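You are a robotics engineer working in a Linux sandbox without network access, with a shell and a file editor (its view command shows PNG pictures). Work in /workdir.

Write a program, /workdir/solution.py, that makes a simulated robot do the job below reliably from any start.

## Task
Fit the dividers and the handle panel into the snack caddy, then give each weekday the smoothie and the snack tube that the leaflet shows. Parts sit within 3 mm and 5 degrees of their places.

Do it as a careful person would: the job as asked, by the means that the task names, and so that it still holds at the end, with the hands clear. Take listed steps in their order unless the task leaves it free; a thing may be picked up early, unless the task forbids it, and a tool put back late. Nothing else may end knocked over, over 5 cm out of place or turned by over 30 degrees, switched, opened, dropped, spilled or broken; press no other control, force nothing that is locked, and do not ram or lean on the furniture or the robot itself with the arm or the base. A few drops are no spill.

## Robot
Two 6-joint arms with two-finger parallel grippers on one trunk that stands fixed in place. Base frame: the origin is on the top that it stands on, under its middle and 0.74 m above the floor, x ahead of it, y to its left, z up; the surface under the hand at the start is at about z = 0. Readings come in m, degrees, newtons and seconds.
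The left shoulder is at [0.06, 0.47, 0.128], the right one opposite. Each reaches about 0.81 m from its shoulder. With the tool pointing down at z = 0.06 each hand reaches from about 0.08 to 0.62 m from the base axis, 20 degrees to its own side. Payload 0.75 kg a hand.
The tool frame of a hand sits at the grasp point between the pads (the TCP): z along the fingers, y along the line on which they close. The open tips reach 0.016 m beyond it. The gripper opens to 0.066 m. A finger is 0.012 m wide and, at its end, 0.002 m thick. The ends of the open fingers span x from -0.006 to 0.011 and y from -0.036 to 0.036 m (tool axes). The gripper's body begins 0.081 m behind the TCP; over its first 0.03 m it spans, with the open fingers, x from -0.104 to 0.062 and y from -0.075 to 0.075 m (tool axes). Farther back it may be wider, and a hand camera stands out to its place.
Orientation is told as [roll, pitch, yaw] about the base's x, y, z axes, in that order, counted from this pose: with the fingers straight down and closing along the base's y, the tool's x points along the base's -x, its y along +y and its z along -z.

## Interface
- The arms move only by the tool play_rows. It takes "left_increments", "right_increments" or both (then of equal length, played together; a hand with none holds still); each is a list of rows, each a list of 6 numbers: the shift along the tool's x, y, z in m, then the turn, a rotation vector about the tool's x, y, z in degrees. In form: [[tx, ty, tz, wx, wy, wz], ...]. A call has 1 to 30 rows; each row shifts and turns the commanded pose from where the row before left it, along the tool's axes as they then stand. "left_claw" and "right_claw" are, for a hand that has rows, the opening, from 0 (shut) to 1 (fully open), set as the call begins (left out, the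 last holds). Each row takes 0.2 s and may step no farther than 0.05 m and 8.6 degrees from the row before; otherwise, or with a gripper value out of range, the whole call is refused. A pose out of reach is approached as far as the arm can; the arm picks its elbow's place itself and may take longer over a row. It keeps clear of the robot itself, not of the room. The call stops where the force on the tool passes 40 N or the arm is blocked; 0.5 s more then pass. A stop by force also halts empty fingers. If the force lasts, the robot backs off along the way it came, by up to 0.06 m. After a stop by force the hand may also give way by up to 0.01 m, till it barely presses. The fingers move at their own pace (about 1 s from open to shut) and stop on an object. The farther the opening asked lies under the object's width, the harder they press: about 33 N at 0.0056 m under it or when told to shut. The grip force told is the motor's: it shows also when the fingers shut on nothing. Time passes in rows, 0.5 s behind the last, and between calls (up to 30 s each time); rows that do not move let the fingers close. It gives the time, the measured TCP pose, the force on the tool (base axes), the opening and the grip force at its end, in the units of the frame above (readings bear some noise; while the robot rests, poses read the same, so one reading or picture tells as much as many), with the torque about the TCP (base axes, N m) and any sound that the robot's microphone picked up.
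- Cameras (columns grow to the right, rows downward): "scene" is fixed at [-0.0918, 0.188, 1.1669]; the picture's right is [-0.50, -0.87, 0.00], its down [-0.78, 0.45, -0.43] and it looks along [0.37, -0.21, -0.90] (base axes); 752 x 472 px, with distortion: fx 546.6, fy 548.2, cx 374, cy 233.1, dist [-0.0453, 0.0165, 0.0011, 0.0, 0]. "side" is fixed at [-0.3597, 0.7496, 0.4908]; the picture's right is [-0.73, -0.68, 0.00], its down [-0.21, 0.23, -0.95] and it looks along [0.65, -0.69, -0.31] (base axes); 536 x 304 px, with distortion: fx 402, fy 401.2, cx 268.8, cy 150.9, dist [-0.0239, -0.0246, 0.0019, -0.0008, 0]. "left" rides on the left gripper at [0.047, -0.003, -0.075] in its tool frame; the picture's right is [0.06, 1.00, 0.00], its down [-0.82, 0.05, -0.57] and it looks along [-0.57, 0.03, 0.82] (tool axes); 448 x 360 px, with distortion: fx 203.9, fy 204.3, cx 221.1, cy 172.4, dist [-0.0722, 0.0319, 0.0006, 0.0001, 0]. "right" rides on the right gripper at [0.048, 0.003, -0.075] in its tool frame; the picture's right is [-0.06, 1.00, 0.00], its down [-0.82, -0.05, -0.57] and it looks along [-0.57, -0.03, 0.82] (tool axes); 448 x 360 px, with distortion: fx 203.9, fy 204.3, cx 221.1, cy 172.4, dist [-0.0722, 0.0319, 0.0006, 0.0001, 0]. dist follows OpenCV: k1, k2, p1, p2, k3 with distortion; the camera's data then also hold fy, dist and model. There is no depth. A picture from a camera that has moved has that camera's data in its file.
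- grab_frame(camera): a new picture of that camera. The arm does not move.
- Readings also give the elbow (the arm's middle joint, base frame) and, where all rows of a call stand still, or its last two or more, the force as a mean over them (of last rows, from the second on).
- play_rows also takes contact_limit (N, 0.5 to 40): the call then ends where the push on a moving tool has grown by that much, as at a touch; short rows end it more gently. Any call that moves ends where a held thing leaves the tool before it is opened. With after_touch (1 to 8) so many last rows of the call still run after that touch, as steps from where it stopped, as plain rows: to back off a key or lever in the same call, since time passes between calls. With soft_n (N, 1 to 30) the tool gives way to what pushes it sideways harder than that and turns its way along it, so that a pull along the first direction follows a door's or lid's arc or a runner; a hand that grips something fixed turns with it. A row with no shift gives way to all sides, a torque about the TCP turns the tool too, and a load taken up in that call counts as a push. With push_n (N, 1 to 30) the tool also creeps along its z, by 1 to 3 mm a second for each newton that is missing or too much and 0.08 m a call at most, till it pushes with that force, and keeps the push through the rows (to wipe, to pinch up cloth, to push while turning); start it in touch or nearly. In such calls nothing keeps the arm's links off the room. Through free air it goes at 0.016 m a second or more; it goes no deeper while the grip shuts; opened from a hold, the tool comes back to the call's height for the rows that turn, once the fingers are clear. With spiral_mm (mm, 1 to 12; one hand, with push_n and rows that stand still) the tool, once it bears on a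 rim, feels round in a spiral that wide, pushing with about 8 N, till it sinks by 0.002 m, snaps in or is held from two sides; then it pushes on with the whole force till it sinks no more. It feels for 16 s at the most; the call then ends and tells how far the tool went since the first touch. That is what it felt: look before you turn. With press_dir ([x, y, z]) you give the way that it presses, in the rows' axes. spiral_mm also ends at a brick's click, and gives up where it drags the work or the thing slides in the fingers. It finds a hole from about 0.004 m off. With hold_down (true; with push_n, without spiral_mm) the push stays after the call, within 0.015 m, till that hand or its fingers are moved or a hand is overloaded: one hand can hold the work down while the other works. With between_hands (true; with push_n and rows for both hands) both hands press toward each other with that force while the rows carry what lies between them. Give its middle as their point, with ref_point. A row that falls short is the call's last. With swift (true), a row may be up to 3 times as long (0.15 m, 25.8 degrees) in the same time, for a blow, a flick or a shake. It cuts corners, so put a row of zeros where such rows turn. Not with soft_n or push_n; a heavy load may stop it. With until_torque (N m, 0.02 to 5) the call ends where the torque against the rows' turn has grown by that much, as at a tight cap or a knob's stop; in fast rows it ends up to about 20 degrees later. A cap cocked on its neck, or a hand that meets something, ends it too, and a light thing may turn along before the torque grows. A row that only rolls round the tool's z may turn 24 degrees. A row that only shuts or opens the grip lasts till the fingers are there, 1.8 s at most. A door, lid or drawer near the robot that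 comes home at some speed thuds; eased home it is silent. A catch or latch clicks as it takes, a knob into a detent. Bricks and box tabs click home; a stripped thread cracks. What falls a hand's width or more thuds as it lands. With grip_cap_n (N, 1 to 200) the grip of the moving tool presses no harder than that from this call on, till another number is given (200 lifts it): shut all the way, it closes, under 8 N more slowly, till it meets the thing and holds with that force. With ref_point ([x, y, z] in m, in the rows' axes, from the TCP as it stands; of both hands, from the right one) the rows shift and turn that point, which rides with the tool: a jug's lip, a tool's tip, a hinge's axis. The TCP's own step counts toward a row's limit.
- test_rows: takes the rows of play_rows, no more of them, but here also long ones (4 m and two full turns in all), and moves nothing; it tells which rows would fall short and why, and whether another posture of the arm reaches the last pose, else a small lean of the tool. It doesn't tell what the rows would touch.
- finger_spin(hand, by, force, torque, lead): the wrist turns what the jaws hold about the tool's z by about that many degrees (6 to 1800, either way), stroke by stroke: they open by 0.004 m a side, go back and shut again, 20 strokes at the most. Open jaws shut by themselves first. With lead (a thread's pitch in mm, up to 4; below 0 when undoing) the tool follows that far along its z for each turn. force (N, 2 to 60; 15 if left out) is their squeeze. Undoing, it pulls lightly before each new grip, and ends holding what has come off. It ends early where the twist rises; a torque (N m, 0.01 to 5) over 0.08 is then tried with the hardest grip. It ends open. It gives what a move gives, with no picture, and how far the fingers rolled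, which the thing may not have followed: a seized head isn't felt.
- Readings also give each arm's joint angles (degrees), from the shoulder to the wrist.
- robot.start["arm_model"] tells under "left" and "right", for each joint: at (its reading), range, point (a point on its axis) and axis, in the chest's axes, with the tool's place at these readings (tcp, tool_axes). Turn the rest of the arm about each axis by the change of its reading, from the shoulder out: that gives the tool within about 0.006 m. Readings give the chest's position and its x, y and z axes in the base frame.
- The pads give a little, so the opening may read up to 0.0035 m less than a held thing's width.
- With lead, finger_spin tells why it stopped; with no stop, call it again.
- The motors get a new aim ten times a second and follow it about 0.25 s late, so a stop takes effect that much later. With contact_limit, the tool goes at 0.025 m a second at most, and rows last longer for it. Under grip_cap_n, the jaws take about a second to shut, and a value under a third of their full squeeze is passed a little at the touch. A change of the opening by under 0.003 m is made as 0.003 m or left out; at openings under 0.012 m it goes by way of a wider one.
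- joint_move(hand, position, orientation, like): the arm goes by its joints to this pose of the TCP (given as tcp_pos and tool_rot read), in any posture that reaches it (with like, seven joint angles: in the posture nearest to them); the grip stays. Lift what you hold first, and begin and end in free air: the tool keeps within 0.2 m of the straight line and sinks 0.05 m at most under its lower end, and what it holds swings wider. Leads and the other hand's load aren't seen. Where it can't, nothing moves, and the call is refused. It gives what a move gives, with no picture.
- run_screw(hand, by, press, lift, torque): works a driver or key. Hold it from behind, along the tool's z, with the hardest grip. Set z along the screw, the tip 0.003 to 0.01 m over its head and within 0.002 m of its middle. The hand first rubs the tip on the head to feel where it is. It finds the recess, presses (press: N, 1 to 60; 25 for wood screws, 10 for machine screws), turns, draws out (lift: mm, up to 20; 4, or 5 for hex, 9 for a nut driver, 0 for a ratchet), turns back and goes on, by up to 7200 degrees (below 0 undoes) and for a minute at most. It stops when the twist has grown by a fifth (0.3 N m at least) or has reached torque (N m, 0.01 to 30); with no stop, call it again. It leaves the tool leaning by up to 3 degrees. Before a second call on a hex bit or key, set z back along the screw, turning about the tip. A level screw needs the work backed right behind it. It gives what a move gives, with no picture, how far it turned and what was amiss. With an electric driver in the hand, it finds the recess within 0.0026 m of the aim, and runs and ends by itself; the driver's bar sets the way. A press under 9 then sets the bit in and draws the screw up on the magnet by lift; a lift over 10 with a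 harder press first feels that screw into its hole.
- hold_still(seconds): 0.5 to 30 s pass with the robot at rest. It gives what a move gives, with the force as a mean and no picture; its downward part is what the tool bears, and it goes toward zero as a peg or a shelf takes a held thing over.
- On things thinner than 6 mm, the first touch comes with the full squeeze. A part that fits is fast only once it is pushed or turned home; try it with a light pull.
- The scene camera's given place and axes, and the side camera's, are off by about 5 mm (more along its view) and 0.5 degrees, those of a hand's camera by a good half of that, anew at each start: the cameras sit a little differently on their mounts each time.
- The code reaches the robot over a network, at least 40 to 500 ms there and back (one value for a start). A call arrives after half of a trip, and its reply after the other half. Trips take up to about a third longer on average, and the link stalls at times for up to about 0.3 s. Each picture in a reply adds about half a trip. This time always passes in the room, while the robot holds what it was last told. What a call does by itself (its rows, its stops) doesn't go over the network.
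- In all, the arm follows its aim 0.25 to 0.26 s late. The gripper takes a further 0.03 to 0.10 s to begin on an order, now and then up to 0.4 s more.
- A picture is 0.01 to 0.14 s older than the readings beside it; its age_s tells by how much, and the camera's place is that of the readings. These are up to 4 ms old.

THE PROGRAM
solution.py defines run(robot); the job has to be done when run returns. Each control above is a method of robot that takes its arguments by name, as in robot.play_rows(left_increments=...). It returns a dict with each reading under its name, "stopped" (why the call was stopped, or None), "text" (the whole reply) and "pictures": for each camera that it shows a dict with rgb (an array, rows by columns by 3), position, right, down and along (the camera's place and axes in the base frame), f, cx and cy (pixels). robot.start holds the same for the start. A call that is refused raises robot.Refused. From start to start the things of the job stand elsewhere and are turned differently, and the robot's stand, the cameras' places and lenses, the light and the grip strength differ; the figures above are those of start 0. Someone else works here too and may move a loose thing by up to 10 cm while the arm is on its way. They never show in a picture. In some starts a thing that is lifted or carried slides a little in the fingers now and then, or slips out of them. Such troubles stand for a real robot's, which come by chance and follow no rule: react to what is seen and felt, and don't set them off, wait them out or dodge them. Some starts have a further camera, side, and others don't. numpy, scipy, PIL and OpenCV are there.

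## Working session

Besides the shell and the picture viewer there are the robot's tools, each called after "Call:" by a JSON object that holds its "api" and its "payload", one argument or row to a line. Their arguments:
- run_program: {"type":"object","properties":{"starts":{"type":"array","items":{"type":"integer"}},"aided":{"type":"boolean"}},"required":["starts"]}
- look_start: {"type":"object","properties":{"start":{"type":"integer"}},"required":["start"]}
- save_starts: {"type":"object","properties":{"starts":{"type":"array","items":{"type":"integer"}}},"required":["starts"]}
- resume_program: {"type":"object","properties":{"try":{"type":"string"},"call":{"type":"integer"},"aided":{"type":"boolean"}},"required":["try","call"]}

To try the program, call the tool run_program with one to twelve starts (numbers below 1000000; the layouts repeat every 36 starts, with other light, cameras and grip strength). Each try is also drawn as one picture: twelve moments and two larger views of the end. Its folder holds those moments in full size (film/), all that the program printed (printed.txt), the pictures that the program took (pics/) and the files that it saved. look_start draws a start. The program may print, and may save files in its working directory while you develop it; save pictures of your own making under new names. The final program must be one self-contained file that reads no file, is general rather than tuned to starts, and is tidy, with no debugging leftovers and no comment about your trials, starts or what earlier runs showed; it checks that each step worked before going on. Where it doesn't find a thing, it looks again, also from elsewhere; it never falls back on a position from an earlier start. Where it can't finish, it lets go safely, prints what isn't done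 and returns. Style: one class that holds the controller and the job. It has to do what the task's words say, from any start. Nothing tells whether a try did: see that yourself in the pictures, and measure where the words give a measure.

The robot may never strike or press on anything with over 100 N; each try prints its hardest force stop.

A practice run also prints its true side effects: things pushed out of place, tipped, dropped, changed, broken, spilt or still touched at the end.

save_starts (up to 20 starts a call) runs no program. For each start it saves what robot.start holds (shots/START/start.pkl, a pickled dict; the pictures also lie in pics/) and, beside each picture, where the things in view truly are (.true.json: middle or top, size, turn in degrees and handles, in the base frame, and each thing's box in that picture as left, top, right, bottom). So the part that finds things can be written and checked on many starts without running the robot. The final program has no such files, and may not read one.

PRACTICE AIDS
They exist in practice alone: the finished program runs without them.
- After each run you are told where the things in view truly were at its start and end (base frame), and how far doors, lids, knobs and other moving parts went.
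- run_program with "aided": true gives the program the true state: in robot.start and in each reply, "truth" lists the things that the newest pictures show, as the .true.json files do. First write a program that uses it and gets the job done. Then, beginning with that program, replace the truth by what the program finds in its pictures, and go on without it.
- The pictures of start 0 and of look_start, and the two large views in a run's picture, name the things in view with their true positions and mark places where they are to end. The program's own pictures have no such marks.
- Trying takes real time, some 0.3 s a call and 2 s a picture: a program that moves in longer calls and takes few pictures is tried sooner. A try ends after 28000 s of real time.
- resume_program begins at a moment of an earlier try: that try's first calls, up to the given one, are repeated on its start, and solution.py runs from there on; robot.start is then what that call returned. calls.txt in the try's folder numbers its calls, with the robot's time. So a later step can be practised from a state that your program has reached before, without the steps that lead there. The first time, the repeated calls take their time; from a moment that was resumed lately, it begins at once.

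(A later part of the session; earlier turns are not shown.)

```bash
cd /workdir && cat src/50_robot.py | head -270
```

```text
# ---------------------------------------------------------------- the estimate
# One Kalman filter holds how the joints' readings and the cameras' mounts err, where the fixtures stand, and how
# the one thing in focus lies off its noted pose. "slack" is the part of a joint's error that changes as it moves.

HANDS, OTHER = ("left", "right"), {"left": "right", "right": "left"}
FIXTURES = {"table": slab_shape(*TABLE, 0.0), "leaflet": leaflet_shape(), "rack": rack_shape(), "caddy": caddy_shape(),
            "board": slab_shape(*BOARD, BOARD_TOP)}
FOOTPRINTS = {"leaflet": (SHEET[:2], (0, 0.3)), "rack": RACK, "caddy": ((-LENGTH, LENGTH), (-WIDTH, WIDTH))}
SLACK = np.array([0.12, 0.15, 0.15, 0.45, 0.45, 0.5])
ARM_SPREADS = {"": (0.8, 0.8, 0.8, 1.7, 1.7, 2.7), " slack": SLACK, " mount": (0.002, 0.002, 0.004, 0.25, 0.25, 0.25)}
SPREADS = {hand + part: spread for hand in HANDS for part, spread in ARM_SPREADS.items()}
SPREADS.update({name: (0.05, 0.05, 5) for name in FIXTURES}, table=(0.05, 0.05, 0.3),
               scene=(0.006, 0.006, 0.01, 0.6, 0.6, 0.6), focus=(0.001, 0.001, 0.001, 1, 1, 1))
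SCALE = np.concatenate(list(SPREADS.values()))
SLOT = dict(zip(SPREADS, np.split(np.arange(len(SCALE)), np.cumsum([len(s) for s in SPREADS.values()]))))
MODEL_ERROR = np.array([0.0002, 0.0002, 0.0003, 0.12, 0.12, 0.08])
GOOD_SCORE, ITEM_SCORE, SURE_SCORE, EMPTY, GENTLE = 0.45, 0.54, 0.58, 0.0012, 14
SEATED = (0.0005, 0.0005, 0.002, 0.2, 1.5, 0.2)
STRICTNESS = ((1, 0.003), (4, 0.003), (4, -0.002), (4, -0.007), (4, -0.012))


class CaddyJob:
    """Controls both arms and does the job with them."""

    def __init__(self, robot):
        self.robot, self.reading = robot, robot.start
        self.x, self.cov = np.zeros(len(SCALE)), np.diag(SCALE ** 2)
        self.arms = {}
        for hand in HANDS:
            chain = make_chain(robot.start["arm_model"][hand], np.array(robot.start["chest position"]))
            self.arms[hand] = Record(chain=chain, q=solve(chain, self.read_pose(hand)), command=self.read_pose(hand), adrift=True,
                                     mount=inv(self.read_pose(hand)) @ make_camera(robot.start["pictures"][hand]).T,
                                     lead=np.zeros((6, 2)), lead_cov=np.tile(np.diag([0.04, 0.015]), (6, 1, 1)))
        self.scene = make_camera(robot.start["pictures"]["scene"]).T
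        self.parts = [Record(name="divider" if index < 4 else "handle panel", size=DIVIDER if index < 4 else PANEL,
                             shape=divider_shape() if index < 4 else panel_shape(), on="rack", T=place)
                      for index, place in enumerate(RACK_PLACES)]
        self.items, self.found, self.white, self.focus, self.home = [], set(), {}, None, np.zeros(3)

    # ------------------------------------------------------------ where things are

    def read_pose(self, hand):
        turn = Rotation.from_euler("xyz", self.reading[hand + "_tool_rot"], degrees=True)
        return pose(self.reading[hand + "_tcp_pos"], turn.as_matrix() @ DOWN)

    def opening(self, hand):
        return max(self.reading[hand + "_opening"], 0.0)

    def joints(self, hand, x=None):
        x = self.x if x is None else x
        return self.arms[hand].q + x[SLOT[hand]] + x[SLOT[hand + " slack"]]

    def frame(self, name, x=None):
        """The pose of a tool ("left"), a camera ("left camera"), a fixture or the base."""
        x = self.x if x is None else x
        owner, _, camera = name.partition(" ")
        if owner in HANDS:
            T = forward(self.arms[owner].chain, self.joints(owner, x))
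            return T @ self.arms[owner].mount @ twist(x[SLOT[owner + " mount"]]) if camera else T
        if owner == "scene":
            return self.scene @ twist(x[SLOT["scene"]])
        return np.eye(4) if owner == "base" else flat_pose(*x[SLOT[owner]])

    def place(self, thing, x=None):
        """A thing's pose T is noted in the frame that it is on."""
        x = self.x if x is None else x
        T = self.frame(thing.on, x) @ thing.T
        return T @ twist(x[SLOT["focus"]]) if thing is self.focus else T

    def attend(self, thing, spread, on=None, T=None):
        """Makes a thing the one in focus, with that spread; it may go with another frame from now on."""
        if self.focus:
            self.focus.T = self.focus.T @ twist(self.x[SLOT["focus"]])
        self.doubt("focus", spread, np.zeros(6))
        self.focus, on = thing, on or thing.on
        thing.T, thing.on = inv(self.frame(on)) @ self.place(thing) if T is None else T, on

    def lose(self, thing):
        thing.on, thing.stray = None, True

    def held(self, hand):
        return next((thing for thing in self.parts + self.items if thing.on == hand), None)

    def doubt(self, name, spread, value=None):
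        """Widens a part of the estimate; with a value, it starts afresh from that."""
        slot = SLOT[name]
        if value is not None:
            self.x[slot], self.cov[slot], self.cov[:, slot] = value, 0, 0
        self.cov[slot, slot] += np.square(spread)

    def loosen(self, spread):
        """The held thing in focus may have slid and turned by that spread about the middle of the pads.
        A plate that is held by its edges may also have tipped."""
        T, slot = inv(PADS) @ self.focus.T, SLOT["focus"]
        spread = np.add(spread, (0, 0, 0, 2 * abs(T[1, 2]), 0, 0))
        J = jacobian(lambda v: untwist(inv(T) @ twist(v) @ T), np.zeros(6), spread)
        self.cov[np.ix_(slot, slot)] += J @ J.T

    def things(self, *but):
        """The parts and the items whose places are known."""
        return [thing for thing in self.parts + self.items
                if thing.on in (*self.found, *HANDS, "base") and not any(thing is other for other in but)]

    def outside(self, name, xs, ys, points):
        """How far the points lie outside a rectangle that is given in a fixture's axes; below zero, inside."""
        local = apply(inv(self.frame(name)), np.c_[points[:, :2], np.zeros(len(points))])[:, :2]
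        return (abs(local - (np.mean(xs), np.mean(ys))) - (np.ptp(xs) / 2, np.ptp(ys) / 2)).max(1)

    def free_room(self, points, but=None):
        """How far places on the table are from its edge, the robot, the leaflet, the rack and the caddy."""
        rooms = [np.linalg.norm(points[:, :2] - arm.chain.shoulder[:2], axis=1) - FOOT for arm in self.arms.values()]
        rooms += [self.outside(name, *FOOTPRINTS[name], points) for name in FOOTPRINTS if name in self.found - {but}]
        return np.min([*rooms, np.linalg.norm(points[:, :2], axis=1) - MAST, -self.outside("table", *TABLE, points)], axis=0)

    def room_for(self, name, points):
        """Above zero where a fixture may be; the board is under the snacks."""
        if name != "board":
            return self.free_room(points, name)
        middle = np.median([item.T[:2, 3] for item in self.items if item.on == "base"], axis=0)
        return np.minimum(self.free_room(points) - 0.01, 0.27 - np.linalg.norm(points[:, :2] - middle, axis=1))

    def ground(self, points):
        """The height on which an item would rest at each place; nan where there can be none."""
        return np.where(self.free_room(points) > 0.008, BOARD_TOP * (self.outside("board", *BOARD, points) < 0), np.nan)

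    def obstacles(self, *but):
        """All that a gripper must keep off: points on the things and on the robot, and the walls."""
        clouds = [apply(self.place(thing), edge_points(thing.shape)) for thing in self.things(*but) if thing.on not in HANDS]
        sheet = [(x, -0.006, z) for x in np.linspace(*SHEET[:2], 29) for z in np.linspace(*SHEET[2:], 21)]
        for name, points in (("caddy", edge_points(caddy_shape())), ("leaflet", apply(SHEET_POSE, sheet))):
            if name in self.found and name not in but:
                clouds.append(apply(self.frame(name), points))
        for z in np.arange(0, 0.45, 0.02):
            clouds.append(ring(MAST if z < 0.03 else 0.03, z))
            clouds += [ring(FOOT if z < 0.03 else 0.06, z, 24) + arm.chain.shoulder * (1, 1, 0) for arm in self.arms.values()]
        x, y, _ = self.x[SLOT["table"]]
        return Record(points=np.vstack(clouds), far_wall=x + TABLE[0][1] - 0.006, right_wall=y + TABLE[1][0] + 0.006)

    # ------------------------------------------------------------ looking

    def snap(self, name):
        """A new picture, with the robot and what it holds as its cover."""
        camera = make_camera(self.robot.grab_frame(camera=name)["pictures"][name])
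        camera.name, camera.T = name + " camera", self.frame(name + " camera")
        return camera

    def cover(self, camera, *but):
        """What may hide something in a picture, in the camera's axes."""
        shape, back = new_shape(), inv(self.frame(camera.name))
        for hand, arm in self.arms.items():
            if camera.name.startswith(hand):
                add_shape(shape, gripper_shape(round(self.opening(hand) * 1000), False, 0.0015), back @ self.frame(hand))
            else:
                add_shape(shape, arm_shape(arm.chain, self.joints(hand), self.opening(hand)), back)
        for thing in self.things(*but):
            add_shape(shape, thing.shape, back @ self.place(thing), edges=False)
        for name in self.found & {"caddy", "leaflet"} - set(filter(lambda other: isinstance(other, str), but)):
            add_shape(shape, FIXTURES[name], back @ self.frame(name), edges=False)
        return shape

    def observe(self, camera, shape, where, cover=None, needed=GOOD_SCORE):
        """Fits a shape, which the estimate x puts at where(x), to a picture; a good and credible fit corrects the estimate."""
        def seen(x):
            return inv(self.frame(camera.name, x)) @ where(x)

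        expected = seen(self.x)
        H = jacobian(lambda x: untwist(inv(expected) @ seen(x)), self.x, SCALE) / SCALE
        prior = H @ self.cov @ H.T
        wide = 2 * prior + np.diag((2 * MODEL_ERROR) ** 2)
        shrink = np.minimum(1, np.repeat([0.018, 5.0], 3) / np.sqrt(np.diag(wide)))
        root = np.linalg.cholesky(wide * np.outer(shrink, shrink))
        fit = search([make_sight(camera, shape, lambda z: expected @ twist(root @ z), cover)], np.ones(6))
        if fit.score < needed or fit.support < 12:
            return None
        vague = np.linalg.inv(np.linalg.inv(fit.cov) - 0.999 * np.eye(6))
        noise = 3 * root @ vague @ root.T + np.diag(MODEL_ERROR ** 2)
        news = root @ vague @ np.linalg.solve(fit.cov, fit.x)
        if news @ np.linalg.solve(prior + noise, news) > 25:
            return None
        gain = self.cov @ H.T @ np.linalg.inv(prior + noise)
        self.x = self.x + gain @ news
        keep = np.eye(len(SCALE)) - gain @ H
        self.cov = keep @ self.cov @ keep.T + gain @ noise @ gain.T
        camera.T = self.frame(camera.name)
        return fit

    def assembly(self, name, camera):
        """A fixture's shape with the parts that stand in it, and what may hide them."""
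        shape, own = add_shape(new_shape(), FIXTURES[name], np.eye(4)), [part for part in self.parts if part.on == name]
        for part in own:
            add_shape(shape, part.shape, part.T)
        return shape, self.cover(camera, name, *own)

    def look_at(self, name, camera):
        shape, cover = self.assembly(name, camera)
        return self.observe(camera, shape, lambda x: self.frame(name, x), cover)

    def find(self, name, camera):
        """Searches the whole picture for a fixture."""
        shape, cover = self.assembly(name, camera)
        spread, turns = (0.005, 0.005, 2.0), 180 if name in ("caddy", "board") else 360
        if name == "table":
            places, spread = [(0.33, 0.0, 0.0)], (0.05, 0.05, 0.6)
        elif name == "leaflet":
            places, spread = leaflet_places(camera, cover, self.frame("table")[0, 3] + TABLE[0][1]), (0.008, 0.025, 2.0)
        else:
            level = {"rack": BOARD_TOP + DIVIDER.height, "caddy": RIM, "board": BOARD_TOP}[name]
            places = likely_places(camera, shape, level, cover, lambda points: self.room_for(name, points), turns)
        former = self.x[SLOT[name]]
        fits = [fit_place(camera, shape, (x, y, former[2] + wrap(yaw - former[2], turns)), spread, cover) for x, y, yaw in places]
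        if name in self.found:
            fits.append(fit_place(camera, shape, former, spread, cover))
            fits[-1].merit *= 1.15
        fit = max(fits, key=lambda fit: fit.merit, default=None)
        if not fit or fit.score < GOOD_SCORE or fit.support < 25:
            return False
        place = fit.place * (1, 1, name != "table")
        self.doubt(name, SPREADS[name], place)
        if name == "caddy" and (name not in self.found or shifted(former, place) > 0.02):
            self.home = self.home + place - former
        self.found.add(name)
        self.arms["right"].chain.wall = self.x[SLOT["table"]][1] + TABLE[1][0]
        if self.look_at(name, camera):
            return True
        # A clear sighting that is not credible shows that the camera's own place is known less well than thought.
        owner = camera.name.split()[0]
        if fit.score > SURE_SCORE:
            self.doubt(owner, SPREADS[owner])
        return bool(self.look_at(name, camera))

    def look_at_focus(self, camera, needed=GOOD_SCORE):
        thing, shape = self.focus, self.focus.shape
        if thing.size in (SMOOTHIE, TUBE):
            shape, needed = round_shape(thing.size, apply(inv(self.place(thing)), camera.T[:3, 3])), max(needed, ITEM_SCORE)
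        return self.observe(camera, shape, lambda x: self.place(thing, x), self.cover(camera, thing), needed)

    def survey(self, camera):
        """Looks for the loose items in a picture and notes their poses; gives those that it has seen."""
        shares, offers, taken = colour_shares(camera.channels - self.white[camera.name]), [], []
        if any(item.stray for item in self.items):
            self.look_at("caddy", camera)
        for kind in KINDS:
            loose = [item for item in self.items if item.name == kind and item.on in ("base", None)]
            offers += self.offers(camera, shares, loose) if loose else []
        for offer in sorted(offers, key=lambda offer: -offer.worth):
            if offer.worth > 0.75 and not any(clash(offer, other) for other in taken):
                self.attend(offer.item, np.zeros(6), "base", offer.T)
                if apart(offer.T, self.cell_pose(offer.item)) < 0.014:
                    self.attend(offer.item, np.zeros(6), "caddy", pose((*offer.item.cell, FLOOR)))
                    offer.item.stray = False
                taken.append(offer)
        return [offer.item for offer in taken]

    def offers(self, camera, shares, loose):
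        """Poses in which a picture may show each of the loose items of one kind."""
        twins = [apply(self.place(thing), edge_points(thing.shape)) for thing in self.contents() if thing.name == loose[0].name]
        paint = kind_paint(camera, shares, loose[0], self.cover(camera, *loose), twins)
        noted = [stance_of(paint.size, self.place(item)) for item in loose if item.on]
        guesses = item_guesses(paint, lambda stances: self.ground(stances) + resting_height(paint.size, stances[:, 4]),
                               True, 2 + 2 * len(loose), noted)
        pairs = list(product(loose, [sighting(paint, *guess, True) for guess in guesses]))
        strays = [item for item in loose if item.stray and "scene" not in camera.name]
        pairs += product(strays, self.stray_sightings(paint, loose, noted) if strays else ())
        return [Record(item=item, T=seen.T, ray=seen.ray, worth=seen.worth - self.surprise(item, seen.T)) for item, seen in pairs]

    def stray_sightings(self, paint, loose, noted):
        """An item that has gone astray may also stand in an empty cell, or lie or lean on something."""
        tree = KDTree(self.obstacles(*loose).points)
```

```bash
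cd /workdir && cat src/50_robot.py | tail -n +271
```

```text
        def height(stances):
            cores = stances[:, None, :3] + stance_axes(stances)[:, None] * np.linspace(-0.3, 0.3, 4)[:, None] * paint.size.height
            clear = np.minimum(tree.query(cores, distance_upper_bound=0.02)[0], cores[..., 2]).min(1) > 0.5 * paint.size.radius
            return np.where(clear & (stances[:, 2] < 0.14), stances[:, 2], np.nan)

        cells = [self.cell_pose(item) for item in self.items if item.on != "caddy"]
        shares = paint_match(paint, np.array([stance_of(paint.size, T) for T in cells]), 0.4)[1]
        found = [sighting(paint, share, T, True) for share, T in zip(shares, cells) if share > 0.1]
        found += [sighting(paint, *guess, False) for guess in item_guesses(paint, height, False, 4, noted)]
        return [seen for seen in found if seen.outline > 0.62]

    def surprise(self, item, T):
        """What speaks against finding an item in the pose T: that it was elsewhere, or that it was missed there."""
        missed, way = sum(apart(T, other) < 0.03 for other in item.missed), apart(T, item.T)
        return 0.15 * missed + (min(3 * way, 0.22) + 0.4 * (way > 0.16) if item.on else 0.15)

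    def lookouts(self, hand, target, azimuths, elevation, distance):
        """Takes a hand's camera to places from which it sees the target clear of the fingers, and gives its pictures."""
        arm, obstacles = self.arms[hand], self.obstacles()
        for azimuth in azimuths:
            view = rot("z", azimuth) @ rot("y", elevation)[:, 0]
            T = tool_pose(np.subtract(target, distance * view), azimuth, 75 - elevation) @ pose(-arm.mount[:3, 3])
            if reach(arm.chain, T) is not None and gripper_gap(T, FULL_OPENING, obstacles) > 0.02:
                self.travel(hand, T, FULL_OPENING)
                yield self.snap(hand)

    def hand_views(self, hand):
        """A hand's pictures of its side of the table."""
        shoulder = self.arms[hand].chain.shoulder
        for azimuth in np.sign(-shoulder[1]) * np.array([35, 70, 0]):
            yield from self.lookouts(hand, shoulder * (1, 1, 0) + 0.38 * rot("z", azimuth)[:, 0], [azimuth], 68, 0.35)

    def caddy_views(self, hand, elevation, side=90):
        """A hand's pictures of the caddy, first from before a long wall (side 90) or a short one (side 0)."""
        x, y, yaw = self.x[SLOT["caddy"]]
        ahead = bearing((x, y) - self.arms[hand].chain.shoulder[:2])
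        azimuths = sorted(ahead + np.arange(-75, 76, 15), key=lambda a: abs(wrap(a - yaw - side, 180)) + 0.5 * abs(a - ahead))
        return self.lookouts(hand, (x, y, 0.03), azimuths[:6], elevation, 0.28)

    def views(self):
        """Pictures of the table from ever more places."""
        for hand in HANDS:
            self.park(hand)
        yield self.snap("scene")
        for hand in ("right", "left"):
            for camera in () if self.held(hand) else self.hand_views(hand):
                yield self.snap("scene")
                yield camera
            self.park(hand)

    def seek(self, name):
        if not any(self.find(name, camera) for camera in self.views()):
            raise RuntimeError(f"the {name} is nowhere to be seen")

    def shows(self, name, camera):
        """Whether enough of a fixture's noted place is in a picture."""
        shape, cover = self.assembly(name, camera)
        sight = make_sight(camera, shape, lambda _: inv(camera.T) @ self.frame(name), cover)
        sample_edges(sight, None)
        return sight.weights.sum() > 50

    def check(self, name, *cameras):
        """Takes a closer look at a fixture, which may have been nudged or moved."""
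        cameras = [camera for camera in cameras if self.shows(name, camera)] or [self.snap("scene")]
        self.doubt(name, (0.001, 0.001, 0.5))
        fits, before = [self.look_at(name, camera) for camera in cameras], self.x[SLOT[name]]
        if not any(fit and fit.score > SURE_SCORE for fit in fits):
            if not any(self.find(name, camera) for camera in cameras) or shifted(before, self.x[SLOT[name]]) > 0.012:
                raise RuntimeError(f"the {name} is not where it was")

    # ------------------------------------------------------------ moving

    def take(self, reading):
        """Takes over a new reading; a joint that has moved has a new slack."""
        self.reading = reading
        for hand, arm in self.arms.items():
            told = np.delete(reading[hand + "_joint angles"], 2) * arm.chain.signs
            q = solve(arm.chain, self.read_pose(hand), told)
            q = told if q is None or abs(q - told).max() > 3 else q
            keep, slot = np.exp(-abs(q - arm.q) / [10, 10, 10, 3, 3, 3]), SLOT[hand + " slack"]
            self.x[slot] *= keep
            self.cov[slot] *= keep[:, None]
            self.cov[:, slot] *= keep
            self.doubt(hand + " slack", SLACK * np.sqrt(1 - keep ** 2))
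            arm.lead_cov += np.diag([0.015, 0.002]) * min(1.0, 0.03 + abs(q - arm.q)[:3].max() / 30)
            arm.q = q

    def anchor(self, hand):
        """A move by the joints to where the tool is, after which the commanded pose is known exactly."""
        arm, T = self.arms[hand], self.read_pose(hand)
        turn, q = Rotation.from_matrix(T[:3, :3] @ DOWN).as_euler("xyz", degrees=True), solve(arm.chain, T)
        like = np.insert((arm.q if q is None else q) * arm.chain.signs, 2, 0.0)
        with suppress(self.robot.Refused):
            self.take(self.robot.joint_move(hand=hand, position=T[:3, 3].tolist(), orientation=turn.tolist(), like=like.tolist()))
            arm.command, arm.adrift = T, False

    def follow(self, hand, way, opening=None, free=True, **options):
        """Plays a way of true joint angles, leading each joint by its sag and friction.
        In free air, the lead is corrected by how the joints have followed."""
        arm = self.arms[hand]
        error, q, sense, rows = self.joints(hand) - arm.q, arm.q, np.zeros(6), []
        for goal in way:
            moves = abs(goal - error - q) > 0.04
            sense, q = np.where(moves, np.sign(goal - error - q), sense), np.where(moves, goal - error, q)
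            sag, band = give(arm.chain, q)
            for aim in between(arm.command, forward(arm.chain, q - sag + arm.lead[:, 0] + sense * (band + arm.lead[:, 1])),
                               0.048, 8.3):
                rows.append(untwist(inv(arm.command) @ aim).tolist())
                arm.command = aim
        rows.append([0.0] * 6)
        if opening is not None:
            options[hand + "_claw"] = float(np.clip(opening / FULL_OPENING, 0, 1))
        for first in range(0, len(rows), 30):
            self.take(self.robot.play_rows(**{hand + "_increments": rows[first:first + 30]}, **options))
            if self.reading["stopped"]:
                arm.command, arm.adrift = self.read_pose(hand), True
                raise RuntimeError(f"the {hand} arm has stopped: {self.reading['stopped']}")
        if self.held(hand) and self.opening(hand) < EMPTY:
            raise RuntimeError(f"the {self.held(hand).name} has slipped out")
        miss = q - arm.q
        if free and abs(miss).max() > 2:
            arm.adrift = True
        elif free:
            H = np.c_[np.ones(6), sense]
            spread = np.einsum("jab,jb->ja", arm.lead_cov, H)
            gain = spread * (abs(sense) / ((spread * H).sum(1) + 0.012))[:, None]
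            arm.lead += gain * miss[:, None]
            arm.lead_cov -= gain[:, :, None] * spread[:, None, :]

    def move(self, hand, T, step=0.015, **options):
        """Straight to the tool pose T."""
        way = straight_way(self.arms[hand].chain, self.joints(hand), T, step)
        self.follow(hand, way[1:] or way, **options)
        if self.arms[hand].adrift:
            raise RuntimeError(f"the {hand} arm does not get to its goal")

    def settle(self, hand, T, tolerance=0.0009, tries=3):
        """Goes on correcting till the tool is at T; its height matters less."""
        for _ in range(tries):
            now = self.frame(hand)
            shift, turn = (now - T)[:3, 3] * [1, 1, 0.35], untwist(inv(T) @ now)[3:]
            if max(np.linalg.norm(shift), np.linalg.norm(turn) * 0.0014) < tolerance:
                break
            self.move(hand, T)

    def grip(self, hand, opening, force=200):
        """Moves the fingers alone; gives the opening at which they come to rest."""
        self.take(self.robot.play_rows(**{hand + "_increments": [[0.0] * 6], hand + "_claw": min(opening / FULL_OPENING, 1.0)},
                                       grip_cap_n=force))
        return self.opening(hand)

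    def grasp(self, hand, grip, width, force=200):
        """Shuts the fingers on the thing in focus, in whose axes the tool has the pose grip, and lifts it a little."""
        thing = self.focus
        if not -0.005 < self.grip(hand, 0, force) - width < 0.002 or self.opening(hand) < EMPTY:
            raise RuntimeError(f"the fingers have missed the {thing.name}")
        thing.taken, thing.stray = Record(width=self.opening(hand), force=force, grip=grip, on=thing.on, T=thing.T), False
        askew = untwist(inv(self.frame(hand)) @ self.place(thing) @ grip)
        self.attend(thing, np.zeros(6), hand, twist(askew * (1, 0, 1, 0, 1, 0)) @ inv(grip))
        self.loosen((0.0015, 0.0002, 0.0015, 0.3, 1.5, 0.3))
        self.move(hand, raised(self.frame(hand), 0.03), 0.008, free=False)

    def over(self, hand, T, height):
        """The tool pose that puts the held thing that high over the pose T."""
        return raised(T, height) @ inv(self.place(self.held(hand))) @ self.frame(hand)

    def set_down(self, hand, on, T, opening):
        """Lets go of the held thing in the pose T, which is given in the frame on."""
        thing, goal = self.held(hand), self.frame(on) @ T
        if self.focus is not thing:
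            self.attend(thing, np.zeros(6))
        self.travel(hand, self.over(hand, goal, 0.03))
        self.loosen((0.002, 0.0001, 0.002, 0.1, 4, 0.1))
        self.look_at_focus(self.snap(hand))
        self.settle(hand, self.over(hand, goal, 0.02), 0.002)
        self.move(hand, self.over(hand, goal, -0.001), 0.004, free=False)
        self.release(hand, on, T, opening)

    def release(self, hand, on, T, opening):
        """Opens the fingers, notes where that leaves the held thing, and gets clear of it: up, or back if a finger is under it."""
        self.attend(self.held(hand), np.zeros(6), on, T)
        self.grip(hand, opening, self.focus.taken.force)
        tool = self.frame(hand)
        self.move(hand, raised(tool, 0.05) if abs(tool[2, 1]) < 0.7 else tool @ pose((0, 0, -0.04)), 0.01, free=False)

    def put_back(self, hand):
        """Takes the held thing back to where it was picked up, with the hand as it was then."""
        taken = self.held(hand).taken
        self.attend(self.held(hand), np.zeros(6), T=inv(taken.grip))
        self.set_down(hand, taken.on, taken.T, taken.width + 0.012)

    def trace(self, hand, poses, **options):
        """Through tool poses that lie close together, in touch with something."""
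        way = [self.joints(hand)]
        for T in poses:
            q = solve(self.arms[hand].chain, T, way[-1])
            way.append(way[-1] if q is None else q)
        self.follow(hand, way[1:], free=False, **options)

    def travel(self, hand, T, opening=None):
        """Up, over everything on the table and down to the tool pose T."""
        arm, obstacles = self.arms[hand], self.obstacles()
        height = 0.27 if self.held(hand) else 0.19
        down = self.way_down(hand, T, height - T[2, 3])
        for _ in range(3):
            up = way_aloft(arm.chain, self.joints(hand), height)
            if arm.adrift:
                if len(up) > 1:
                    self.follow(hand, up, free=False)
                self.anchor(hand)
                up = [self.joints(hand)]
            swing = swung_way(arm.chain, [up[-1], down[0]], height)
            gaps = [gripper_gap(forward(arm.chain, q), FULL_OPENING, obstacles) for q in (up[-1], *swing)]
            if min(gaps) < min(0.012, gaps[0], gaps[-1]):
                middle = solve(arm.chain, self.park_pose(hand))[:5]
                swing = swung_way(arm.chain, [up[-1], np.r_[middle, up[-1][5]], np.r_[middle, down[0][5]], down[0]], height)
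            self.follow(hand, up[1:] + swing + ([] if arm.adrift else down[1:]), opening, free=not arm.adrift)
            if not arm.adrift:
                return
        raise RuntimeError(f"the {hand} arm does not get to its goal")

    def way_down(self, hand, T, height):
        """The joints by which the tool comes down to the pose T from that much higher."""
        chain = self.arms[hand].chain
        if joint_room(chain, solve(chain, T)) < -3:
            raise RuntimeError(f"a place is out of the {hand} arm's reach")
        return way_aloft(chain, solve(chain, T), T[2, 3] + height)[::-1]

    def park_pose(self, hand):
        shoulder = self.arms[hand].chain.shoulder
        return tool_pose((shoulder[0] + 0.24, shoulder[1], 0.3), 0, 10)

    def park(self, hand):
        way = untwist(inv(self.park_pose(hand)) @ self.frame(hand))
        if self.arms[hand].adrift or abs(way[:3]).max() > 0.02 or abs(way[3:]).max() > 10:
            self.travel(hand, self.park_pose(hand))
```

```bash
cd /workdir && cat src/70_filling.py src/80_job.py
```

```text
    # ------------------------------------------------------------ planning the items' moves

    def stand(self, item, T, least_gap, role):
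        """A pose in which an item may rest, as the "start", a "stop" or the "cell" of its way, with the best hold there
        for each hand and lean. With a least gap below zero, the fingers may wedge loose items aside."""
        lying, cell, holds = abs(tilt(T) - 90) < 1, role == "cell", {}
        obstacles = self.obstacles(item)
        firm = self.obstacles(item, "leaflet", *(other for other in self.items if other.on == "base"))
        obstacles.points = obstacles.points[np.linalg.norm(obstacles.points[:, :2] - T[:2, 3], axis=1) < 0.3]
        grips = [grip for grip in item_grips(item.size, tilt(T), least_gap < 0) if not cell or abs(grip.lean) in TOP_LEANS]
        for grip, (hand, arm) in product(grips, self.arms.items()):
            tool, failures = T @ grip.spin @ grip.T, item.failed.count((role, hand, grip.key))
            q, above = (solve(arm.chain, raised(tool, height)) for height in (0, DEPTH + 0.01 if cell else 0.03))
            if failures > 1 or joint_room(arm.chain, q) < 4 or joint_room(arm.chain, above) < 3:
                continue
            for opening in grip.width + np.array([0.005] if cell else [0.017, 0.009]):
                gap = min(gripper_gap(tool, opening, obstacles), foot_gap(arm.chain, tool, opening) - 0.004)
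                if gap > 0.005:
                    break
            if gap < least_gap - 0.002 * cell or (gap < 0 and gripper_gap(tool, opening, firm) < 0):
                continue
            if role == "start" and gripper_gap(tool, grip.width, firm) < 0:
                continue
            blind = cell and grip.lean < -15
            worth = (min(gap * 1000, 10) + 200 * (opening - grip.width) + 0.15 * min(joint_room(arm.chain, q), 20)
                     - 0.04 * (180 - tilt(tool)) - 8 * abs(tool[2, 1]) * lying - 0.005 * abs(q[5]) - 0.02 * abs(q[3])
                     - 400 * abs(grip.offset) - 5 * blind - 6 * failures)
            if (hand, grip.lean) not in holds or worth > holds[hand, grip.lean].worth:
                holds[hand, grip.lean] = Record(hand=hand, grip=grip, opening=opening, worth=worth, gap=gap)
        return Record(T=T, role=role, holds=holds)

    def cell_pose(self, item):
        return self.frame("caddy") @ pose((*item.cell, FLOOR + 0.001))

    def cell_is_free(self, item):
        """Whether no stray item stands in an item's cell or lies over it."""
        cores = np.vstack([(0, 0, 0)] + [apply(inv(self.cell_pose(item)) @ self.place(other), core_points(other.size))
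                                         for other in self.things(item) if other.on == "base"])
        return not ((np.linalg.norm(cores[:, :2], axis=1) < 0.038) & (cores[:, 2] > 0.04)).any()

    def spare_poses(self, item):
        """Free and even places where an item can be put down on its way: before the right arm and between the arms."""
        grid = np.array([(x, y, 0) for x in np.arange(0.05, 0.55, 0.01) for y in np.arange(-0.5, 0.5, 0.01)])
        room = np.minimum(self.free_room(grid), abs(self.outside("board", *BOARD, grid)) + 0.008)
        for other in self.things(item):
            for point in apply(self.place(other), core_points(other.size)):
                room = np.minimum(room, np.linalg.norm(grid[:, :2] - point[:2], axis=1) - 0.025)
        poses, shoulder = [], self.arms["right"].chain.shoulder
        for lying, needed, middle in ((False, 0.045, shoulder + (0.27, 0.15, 0)), (True, 0.065, shoulder + (0.27, 0.15, 0)),
                                      (False, 0.045, (0.15, 0, 0)), (True, 0.065, (0.15, 0, 0))):
            free, spots = grid[room > needed], []
            for spot in free[np.argsort(np.linalg.norm(free - middle, axis=1))]:
                if len(spots) < (3 if lying else 5) and all(np.linalg.norm(spot - other) > 0.06 for other in spots):
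                    spots.append(spot)
            for spot in spots:
                height = self.ground(spot[None])[0] + resting_height(item.size, lying)
                poses += [item_pose(item.size, np.r_[spot[:2], height, heading, 90 * lying])
                          for heading in (range(0, 360, 45) if lying else (0,))]
        return poses

    def next_move(self, item, most, least_gap):
        """The first of the fewest moves, up to most, that bring an item into its cell: hold to pick, hold to put, goal."""
        def moves(start, goal):
            return [(hold, goal.holds[key], goal) for key, hold in start.holds.items() if key in goal.holds]

        if not self.cell_is_free(item):
            return None
        if item.on in HANDS:
            here = Record(holds={(item.on, item.hold.grip.lean): item.hold})
        else:
            here = self.stand(item, level_pose(item.size, self.place(item)), least_gap, "start")
        goals, spare = [self.stand(item, self.cell_pose(item), least_gap, "cell")], None
        for count in range(1, most + 1):
            found = [move for goal in goals for move in moves(here, goal)]
            if found:
                return max(found, key=lambda move: min(move[0].worth, move[1].worth) + 0.3 * (move[0].worth + move[1].worth))
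            if count < most and here.holds:
                spare = spare or [self.stand(item, T, 0.003, "stop") for T in self.spare_poses(item)]
                goals = [stand for stand in spare if any(moves(stand, goal) for goal in goals)]
        return None

    def choose_move(self):
        """The item to go on with, and its move; easy ones come first, as they make room for the others."""
        loose = [item for item in self.items if item.on in HANDS] or [item for item in self.items if item.on == "base"]
        for failures, (most, least_gap) in product(sorted({len(item.failed) for item in loose}), STRICTNESS):
            for item in sorted((item for item in loose if len(item.failed) == failures), key=lambda item: not item.moved):
                move = self.next_move(item, 4 if item.moved else most, least_gap)
                if move:
                    return item, move
        return None, None

    # ------------------------------------------------------------ filling

    def fill(self):
        self.look_around()
        for _ in range(5 * len(self.items)):
            if all(item.on == "caddy" for item in self.items):
                return
            (item, move), holder = self.choose_move(), next(filter(self.held, HANDS), None)
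            if item:
                if holder or self.pick_item(item, move[0]):
                    self.put_item(item, *move[1:])
            elif holder:
                self.put_back(holder)
            elif not any(self.survey(camera) and self.choose_move()[0] for camera in self.views()):
                for item in self.items:
                    item.stray = item.on != "caddy"
                raise RuntimeError("the items that are left are out of sight or out of reach")
        raise RuntimeError("the items do not stay where they are put")

    def look_around(self):
        """Surveys the table; for items that have gone astray also the caddy, and whatever else it takes."""
        self.survey(next(self.views()))
        if any(item.stray for item in self.items):
            for count, camera in enumerate(self.search_views()):
                self.survey(camera)
                if count and all(item.on or not item.stray for item in self.items):
                    break

    def search_views(self):
        for hand in [hand for hand in ("right", "left") if not self.held(hand)]:
            for elevation, side in ((65, 90), (70, 0)):
                yield from islice(self.caddy_views(hand, elevation, side), 1)
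            self.park(hand)
        yield from self.views()

    def spot(self, item, camera):
        """Whether a picture shows the item: by its colour, or else by its outline where it was noted."""
        if any(other is item for other in self.survey(camera)):
            return True
        self.attend(item, (0.005, 0.005, 0.004, 0.3, 0.3, 0.01))
        alone = all(apart(self.place(item), self.place(other)) > 0.03 for other in self.things(item))
        return alone and self.look_at_focus(camera, 0.68)

    def pick_item(self, item, hold):
        """Picks an item up; False if a closer look calls for another plan. A hold counts as failed till it has worked."""
        hand = hold.hand
        self.park(OTHER[hand])
        before = level_pose(item.size, self.place(item))
        item.failed.append(("start", hand, hold.grip.key))
        self.travel(hand, raised(before @ hold.grip.spin @ hold.grip.T, 0.06), hold.opening)
        camera = self.snap(hand)
        if not self.spot(item, camera):
            self.lose(item)
            item.missed.append(before)
            raise RuntimeError(f"a {item.name} is not where it was")
        item.failed.pop()
        T = level_pose(item.size, self.place(item))
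        least_gap = min(hold.gap - 0.003, -0.001 if hold.grip.offset else 0.001)
        better = self.stand(item, T, least_gap, "start").holds.get((hand, hold.grip.lean))
        if item.on == "caddy" or apart(T, before) > 0.025 or not better:
            return False
        tool = T @ hold.grip.spin @ hold.grip.T
        gap = min(gripper_gap(tool, hold.opening, self.obstacles(item)), foot_gap(self.arms[hand].chain, tool, hold.opening) - 0.004)
        item.hold = hold = hold if gap > min(better.gap, 0.006) - 0.001 else better
        item.failed.append(("start", hand, hold.grip.key))
        spread = (0.004, 0.004, 0.004, 3 if tilt(T) > 1 or item.stray else 0.3, 3 if item.stray else 0.3, 0.01)
        self.attend(item, spread, T=T)
        self.look_at_focus(camera)
        if hold is better:
            self.travel(hand, raised(self.place(item) @ hold.grip.spin @ hold.grip.T, 0.04), hold.opening)
        else:
            self.move(hand, raised(self.place(item) @ hold.grip.spin @ hold.grip.T, 0.03))
        camera = self.snap(hand)
        if not self.look_at_focus(camera):
            self.doubt("focus", np.multiply(spread, 1.5))
            if not self.look_at_focus(camera, 0.65):
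                raise RuntimeError(f"a {item.name} is not where it was")
        self.attend(item, np.zeros(6), T=level_pose(item.size, self.place(item)) @ hold.grip.spin)
        tool = self.place(item) @ hold.grip.T
        self.settle(hand, raised(tool, 0.024), 0.0015)
        self.move(hand, tool, 0.008)
        self.settle(hand, tool, 0.0012)
        self.grasp(hand, hold.grip.T, hold.grip.width, GENTLE)
        item.moved = True
        item.failed.pop()
        return True

    def put_item(self, item, hold, goal):
        item.failed.append((goal.role, hold.hand, hold.grip.key))
        if goal.role == "stop":
            self.set_down(hold.hand, "base", goal.T @ hold.grip.spin, hold.opening)
            item.failed = [entry for entry in item.failed if entry[0] == "cell"]
        elif self.insert_item(item, hold.hand, hold.grip.spin):
            self.release(hold.hand, "caddy", pose((*item.cell, FLOOR)), hold.opening)
            self.confirm(item, [hold.hand], (0.002, 0.002, 0.003, 2, 2, 0.01), 0.012)
        else:
            self.put_back(hold.hand)

    def over_cell(self, item, spin, height, aside=0.0):
        """The tool pose that puts a held item that high over its cell, and that far aside, away from the handle."""
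        return self.over(item.on, self.cell_pose(item) @ pose((0, aside * np.sign(item.cell[1]), 0)) @ spin, height)

    def way_past_handle(self, item, spin):
        """The joints by which a held item comes down to just over the caddy's rim; None if the arm cannot do that."""
        for aside in (0.006, 0.003, 0):
            end = self.over_cell(item, spin, DEPTH + 0.011, aside)
            if reach(self.arms[item.on].chain, end, -2) is not None:
                return self.way_down(item.on, end, PANEL.height - DEPTH)
        return None

    def insert_item(self, item, hand, spin):
        """Lowers the held item into its cell; False if it is askew in the fingers or does not go in."""
        if self.focus is not item:
            self.attend(item, np.zeros(6))
        way = self.way_past_handle(item, spin)
        if way:
            self.travel(hand, forward(self.arms[hand].chain, way[0]))
            way = self.watch([hand], 4) and self.way_past_handle(item, spin)
        if not way:
            return False
        self.follow(hand, way)
        for _ in range(3):
            for height in (0.007, 0.006):
                self.watch([hand], 1)
                self.settle(hand, self.over_cell(item, spin, DEPTH + height), 0.0012)
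            over = self.frame(hand)
            self.move(hand, self.over_cell(item, spin, DEPTH - 0.014), 0.004, free=False)
            if self.watch([hand], 1) and self.place(item)[2, 3] < RIM - 0.007:
                self.move(hand, self.over_cell(item, spin, 0.008), 0.008, free=False)
                self.move(hand, self.over_cell(item, spin, 0.0), 0.004, free=False)
                return True
            self.move(hand, raised(over, 0.008), free=False)
            self.loosen((0.002, 0.0001, 0.004, 0.1, 4, 0.1))
        return False

    # ------------------------------------------------------------ the job

    def get_ready(self):
        """Learns where the fixtures stand, how the cameras sit and how they see colours."""
        self.find("table", self.snap("scene"))
        for name in ("table", "leaflet", "rack", "caddy"):
            self.seek(name)
        for name in ("scene", *HANDS):
            camera = self.snap(name)
            self.white[camera.name] = table_colour(camera, self.cover(camera)) - np.float32(WOOD[0])
            if name in HANDS and not any(self.observe(view, finger_edges(self.opening(name)), lambda x: self.frame(name, x), needed=0.7)
                                         for view in chained([camera], self.hand_views(name))):
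                raise RuntimeError(f"the {name} camera does not see its fingers")

    def read_leaflet(self):
        """Reads from the leaflet's picture from above what belongs into each cell, till two views agree."""
        target = apply(self.frame("leaflet"), plan_points(np.zeros(1), np.zeros(1)))[0]
        ahead, readings = bearing(self.frame("leaflet")[:, 1]), []
        for elevation in (58, 68):
            for camera in self.lookouts("right", target, ahead + np.array([15, 0, 30, -15, 45]), elevation, 0.23):
                kinds = self.look_at("leaflet", camera) and self.read_plan(camera)
                if kinds in readings:
                    sizes = [SMOOTHIE if "smoothie" in kind else TUBE for kind in kinds]
                    self.items = [Record(name=kind, size=size, shape=round_shape(size), cell=cell, on=None, T=np.eye(4),
                                         missed=[], failed=[], moved=False, stray=False) for kind, size, cell in zip(kinds, sizes, CELLS)]
                    return
                readings += [kinds] if kinds else []
        raise RuntimeError("the leaflet cannot be read")

    def read_plan(self, camera):
        """The kinds that a picture of the leaflet shows for the cells; None unless each day has a smoothie and a tube."""
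        spots = np.array(CELLS)[:, None] + np.vstack([ring(0.004, 0, 6), ring(0.008, 0, 12)])[:, :2]
        colours = pick(camera.channels, project(camera, apply(self.frame("leaflet"), plan_points(spots[..., 0], spots[..., 1]))))
        shares = colour_shares(colours - self.white[camera.name])[..., :len(KINDS)].mean(1)
        kinds = [list(KINDS)[index] for index in shares.argmax(1)]
        mixed = all(("smoothie" in back) != ("smoothie" in front) for back, front in zip(kinds[:5], kinds[5:]))
        return kinds if mixed and shares.max(1).min() > 0.2 else None

    def find_snacks(self):
        if not any(self.survey(camera) for camera in self.views()):
            raise RuntimeError("no snack is to be seen")
        self.seek("board")
        self.look_around()

    def find_front(self):
        """Turns the caddy's axes so that the grey weekday strip is on their front."""
        for hand in ("right", "left"):
            for camera in self.caddy_views(hand, 45):
                self.doubt("caddy", (0.003, 0.003, 1))
                self.check("caddy", camera)
                side = np.sign(apply(inv(self.frame("caddy")), camera.T[:3, 3])[1])
                greyer = self.strip_contrast(camera, side)
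                if greyer is not None and abs(greyer - 0.22) > 0.1:
                    if (greyer > 0.22) == (side > 0):
                        self.x[SLOT["caddy"][2]] += 180
                        self.home[2] += 180
                    return
            self.park(hand)
        raise RuntimeError("the caddy's weekday strip is not to be seen")

    def strip_contrast(self, camera, side):
        """How much greyer a long wall is at the strip's height than above and below; None if too little of it shows."""
        points = apply(self.frame("caddy"), [[(x, side * (WIDTH + 0.002), z) for x in np.linspace(-0.115, 0.115, 47)]
                                             for z in (0.01, np.mean(STRIP), 0.048)])
        pixels = project(camera, points)
        covered = hidden(self.cover(camera, "caddy"), np.zeros(3), apply(inv(camera.T), points.reshape(-1, 3)))
        shown = (in_picture(camera, pixels) & ~covered.reshape(3, -1)).all(0)
        below, strip, above = pick(camera.channels, pixels)[:, shown, 1:].sum(2)
        tall = np.linalg.norm(pixels[0] - pixels[2], axis=1)[shown]
        return np.median((below + above) / 2 - strip) if shown.sum() > 15 and np.median(tall) > 8 else None

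    def return_caddy(self):
        self.bring_caddy(lambda place, margin: np.linalg.norm(place[:2] - self.home[:2]) < (0.025 if margin else 0.035)
                         and abs(place[2] - self.home[2]) < (12 if margin else 20))

    def free_hands(self):
        """Feels whether each hand still has its load; an empty one opens."""
        for hand in HANDS:
            thing = self.held(hand)
            if thing and self.grip(hand, 0, thing.taken.force) < 0.4 * thing.taken.width:
                self.lose(thing)
            if not self.held(hand):
                self.grip(hand, max(self.opening(hand) + 0.008, 0.02))

    def recover(self):
        """Takes the hands out of the way and looks again."""
        self.free_hands()
        if all(part.on not in ("base", None) for part in self.parts):
            self.seek("caddy")
        if any(part.on == "rack" for part in self.parts):
            self.seek("rack")

    def persist(self, step, tries):
        for attempt in range(tries):
            try:
                if attempt:
                    self.recover()
                return step()
            except (RuntimeError, self.robot.Refused):
                if attempt == tries - 1:
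                    raise

    def run(self):
        try:
            for step, tries in ((self.get_ready, 2), (self.read_leaflet, 2), (self.find_snacks, 2), (self.find_front, 3),
                                (self.assemble, 8), (self.return_caddy, 3), (self.fill, 20)):
                self.persist(step, tries)
        except (RuntimeError, self.robot.Refused) as trouble:
            left_out = [thing.name for thing in self.parts + self.items if thing.on != "caddy"]
            print(f"Not done, as {trouble}. Not in the caddy:", ", ".join(left_out + ["all snacks"] * (not self.items)))
        for hand in HANDS:
            with suppress(RuntimeError, self.robot.Refused):
                if self.held(hand):
                    self.put_back(hand)
            with suppress(RuntimeError, self.robot.Refused):
                self.park(hand)


def run(robot):
    CaddyJob(robot).run()
```

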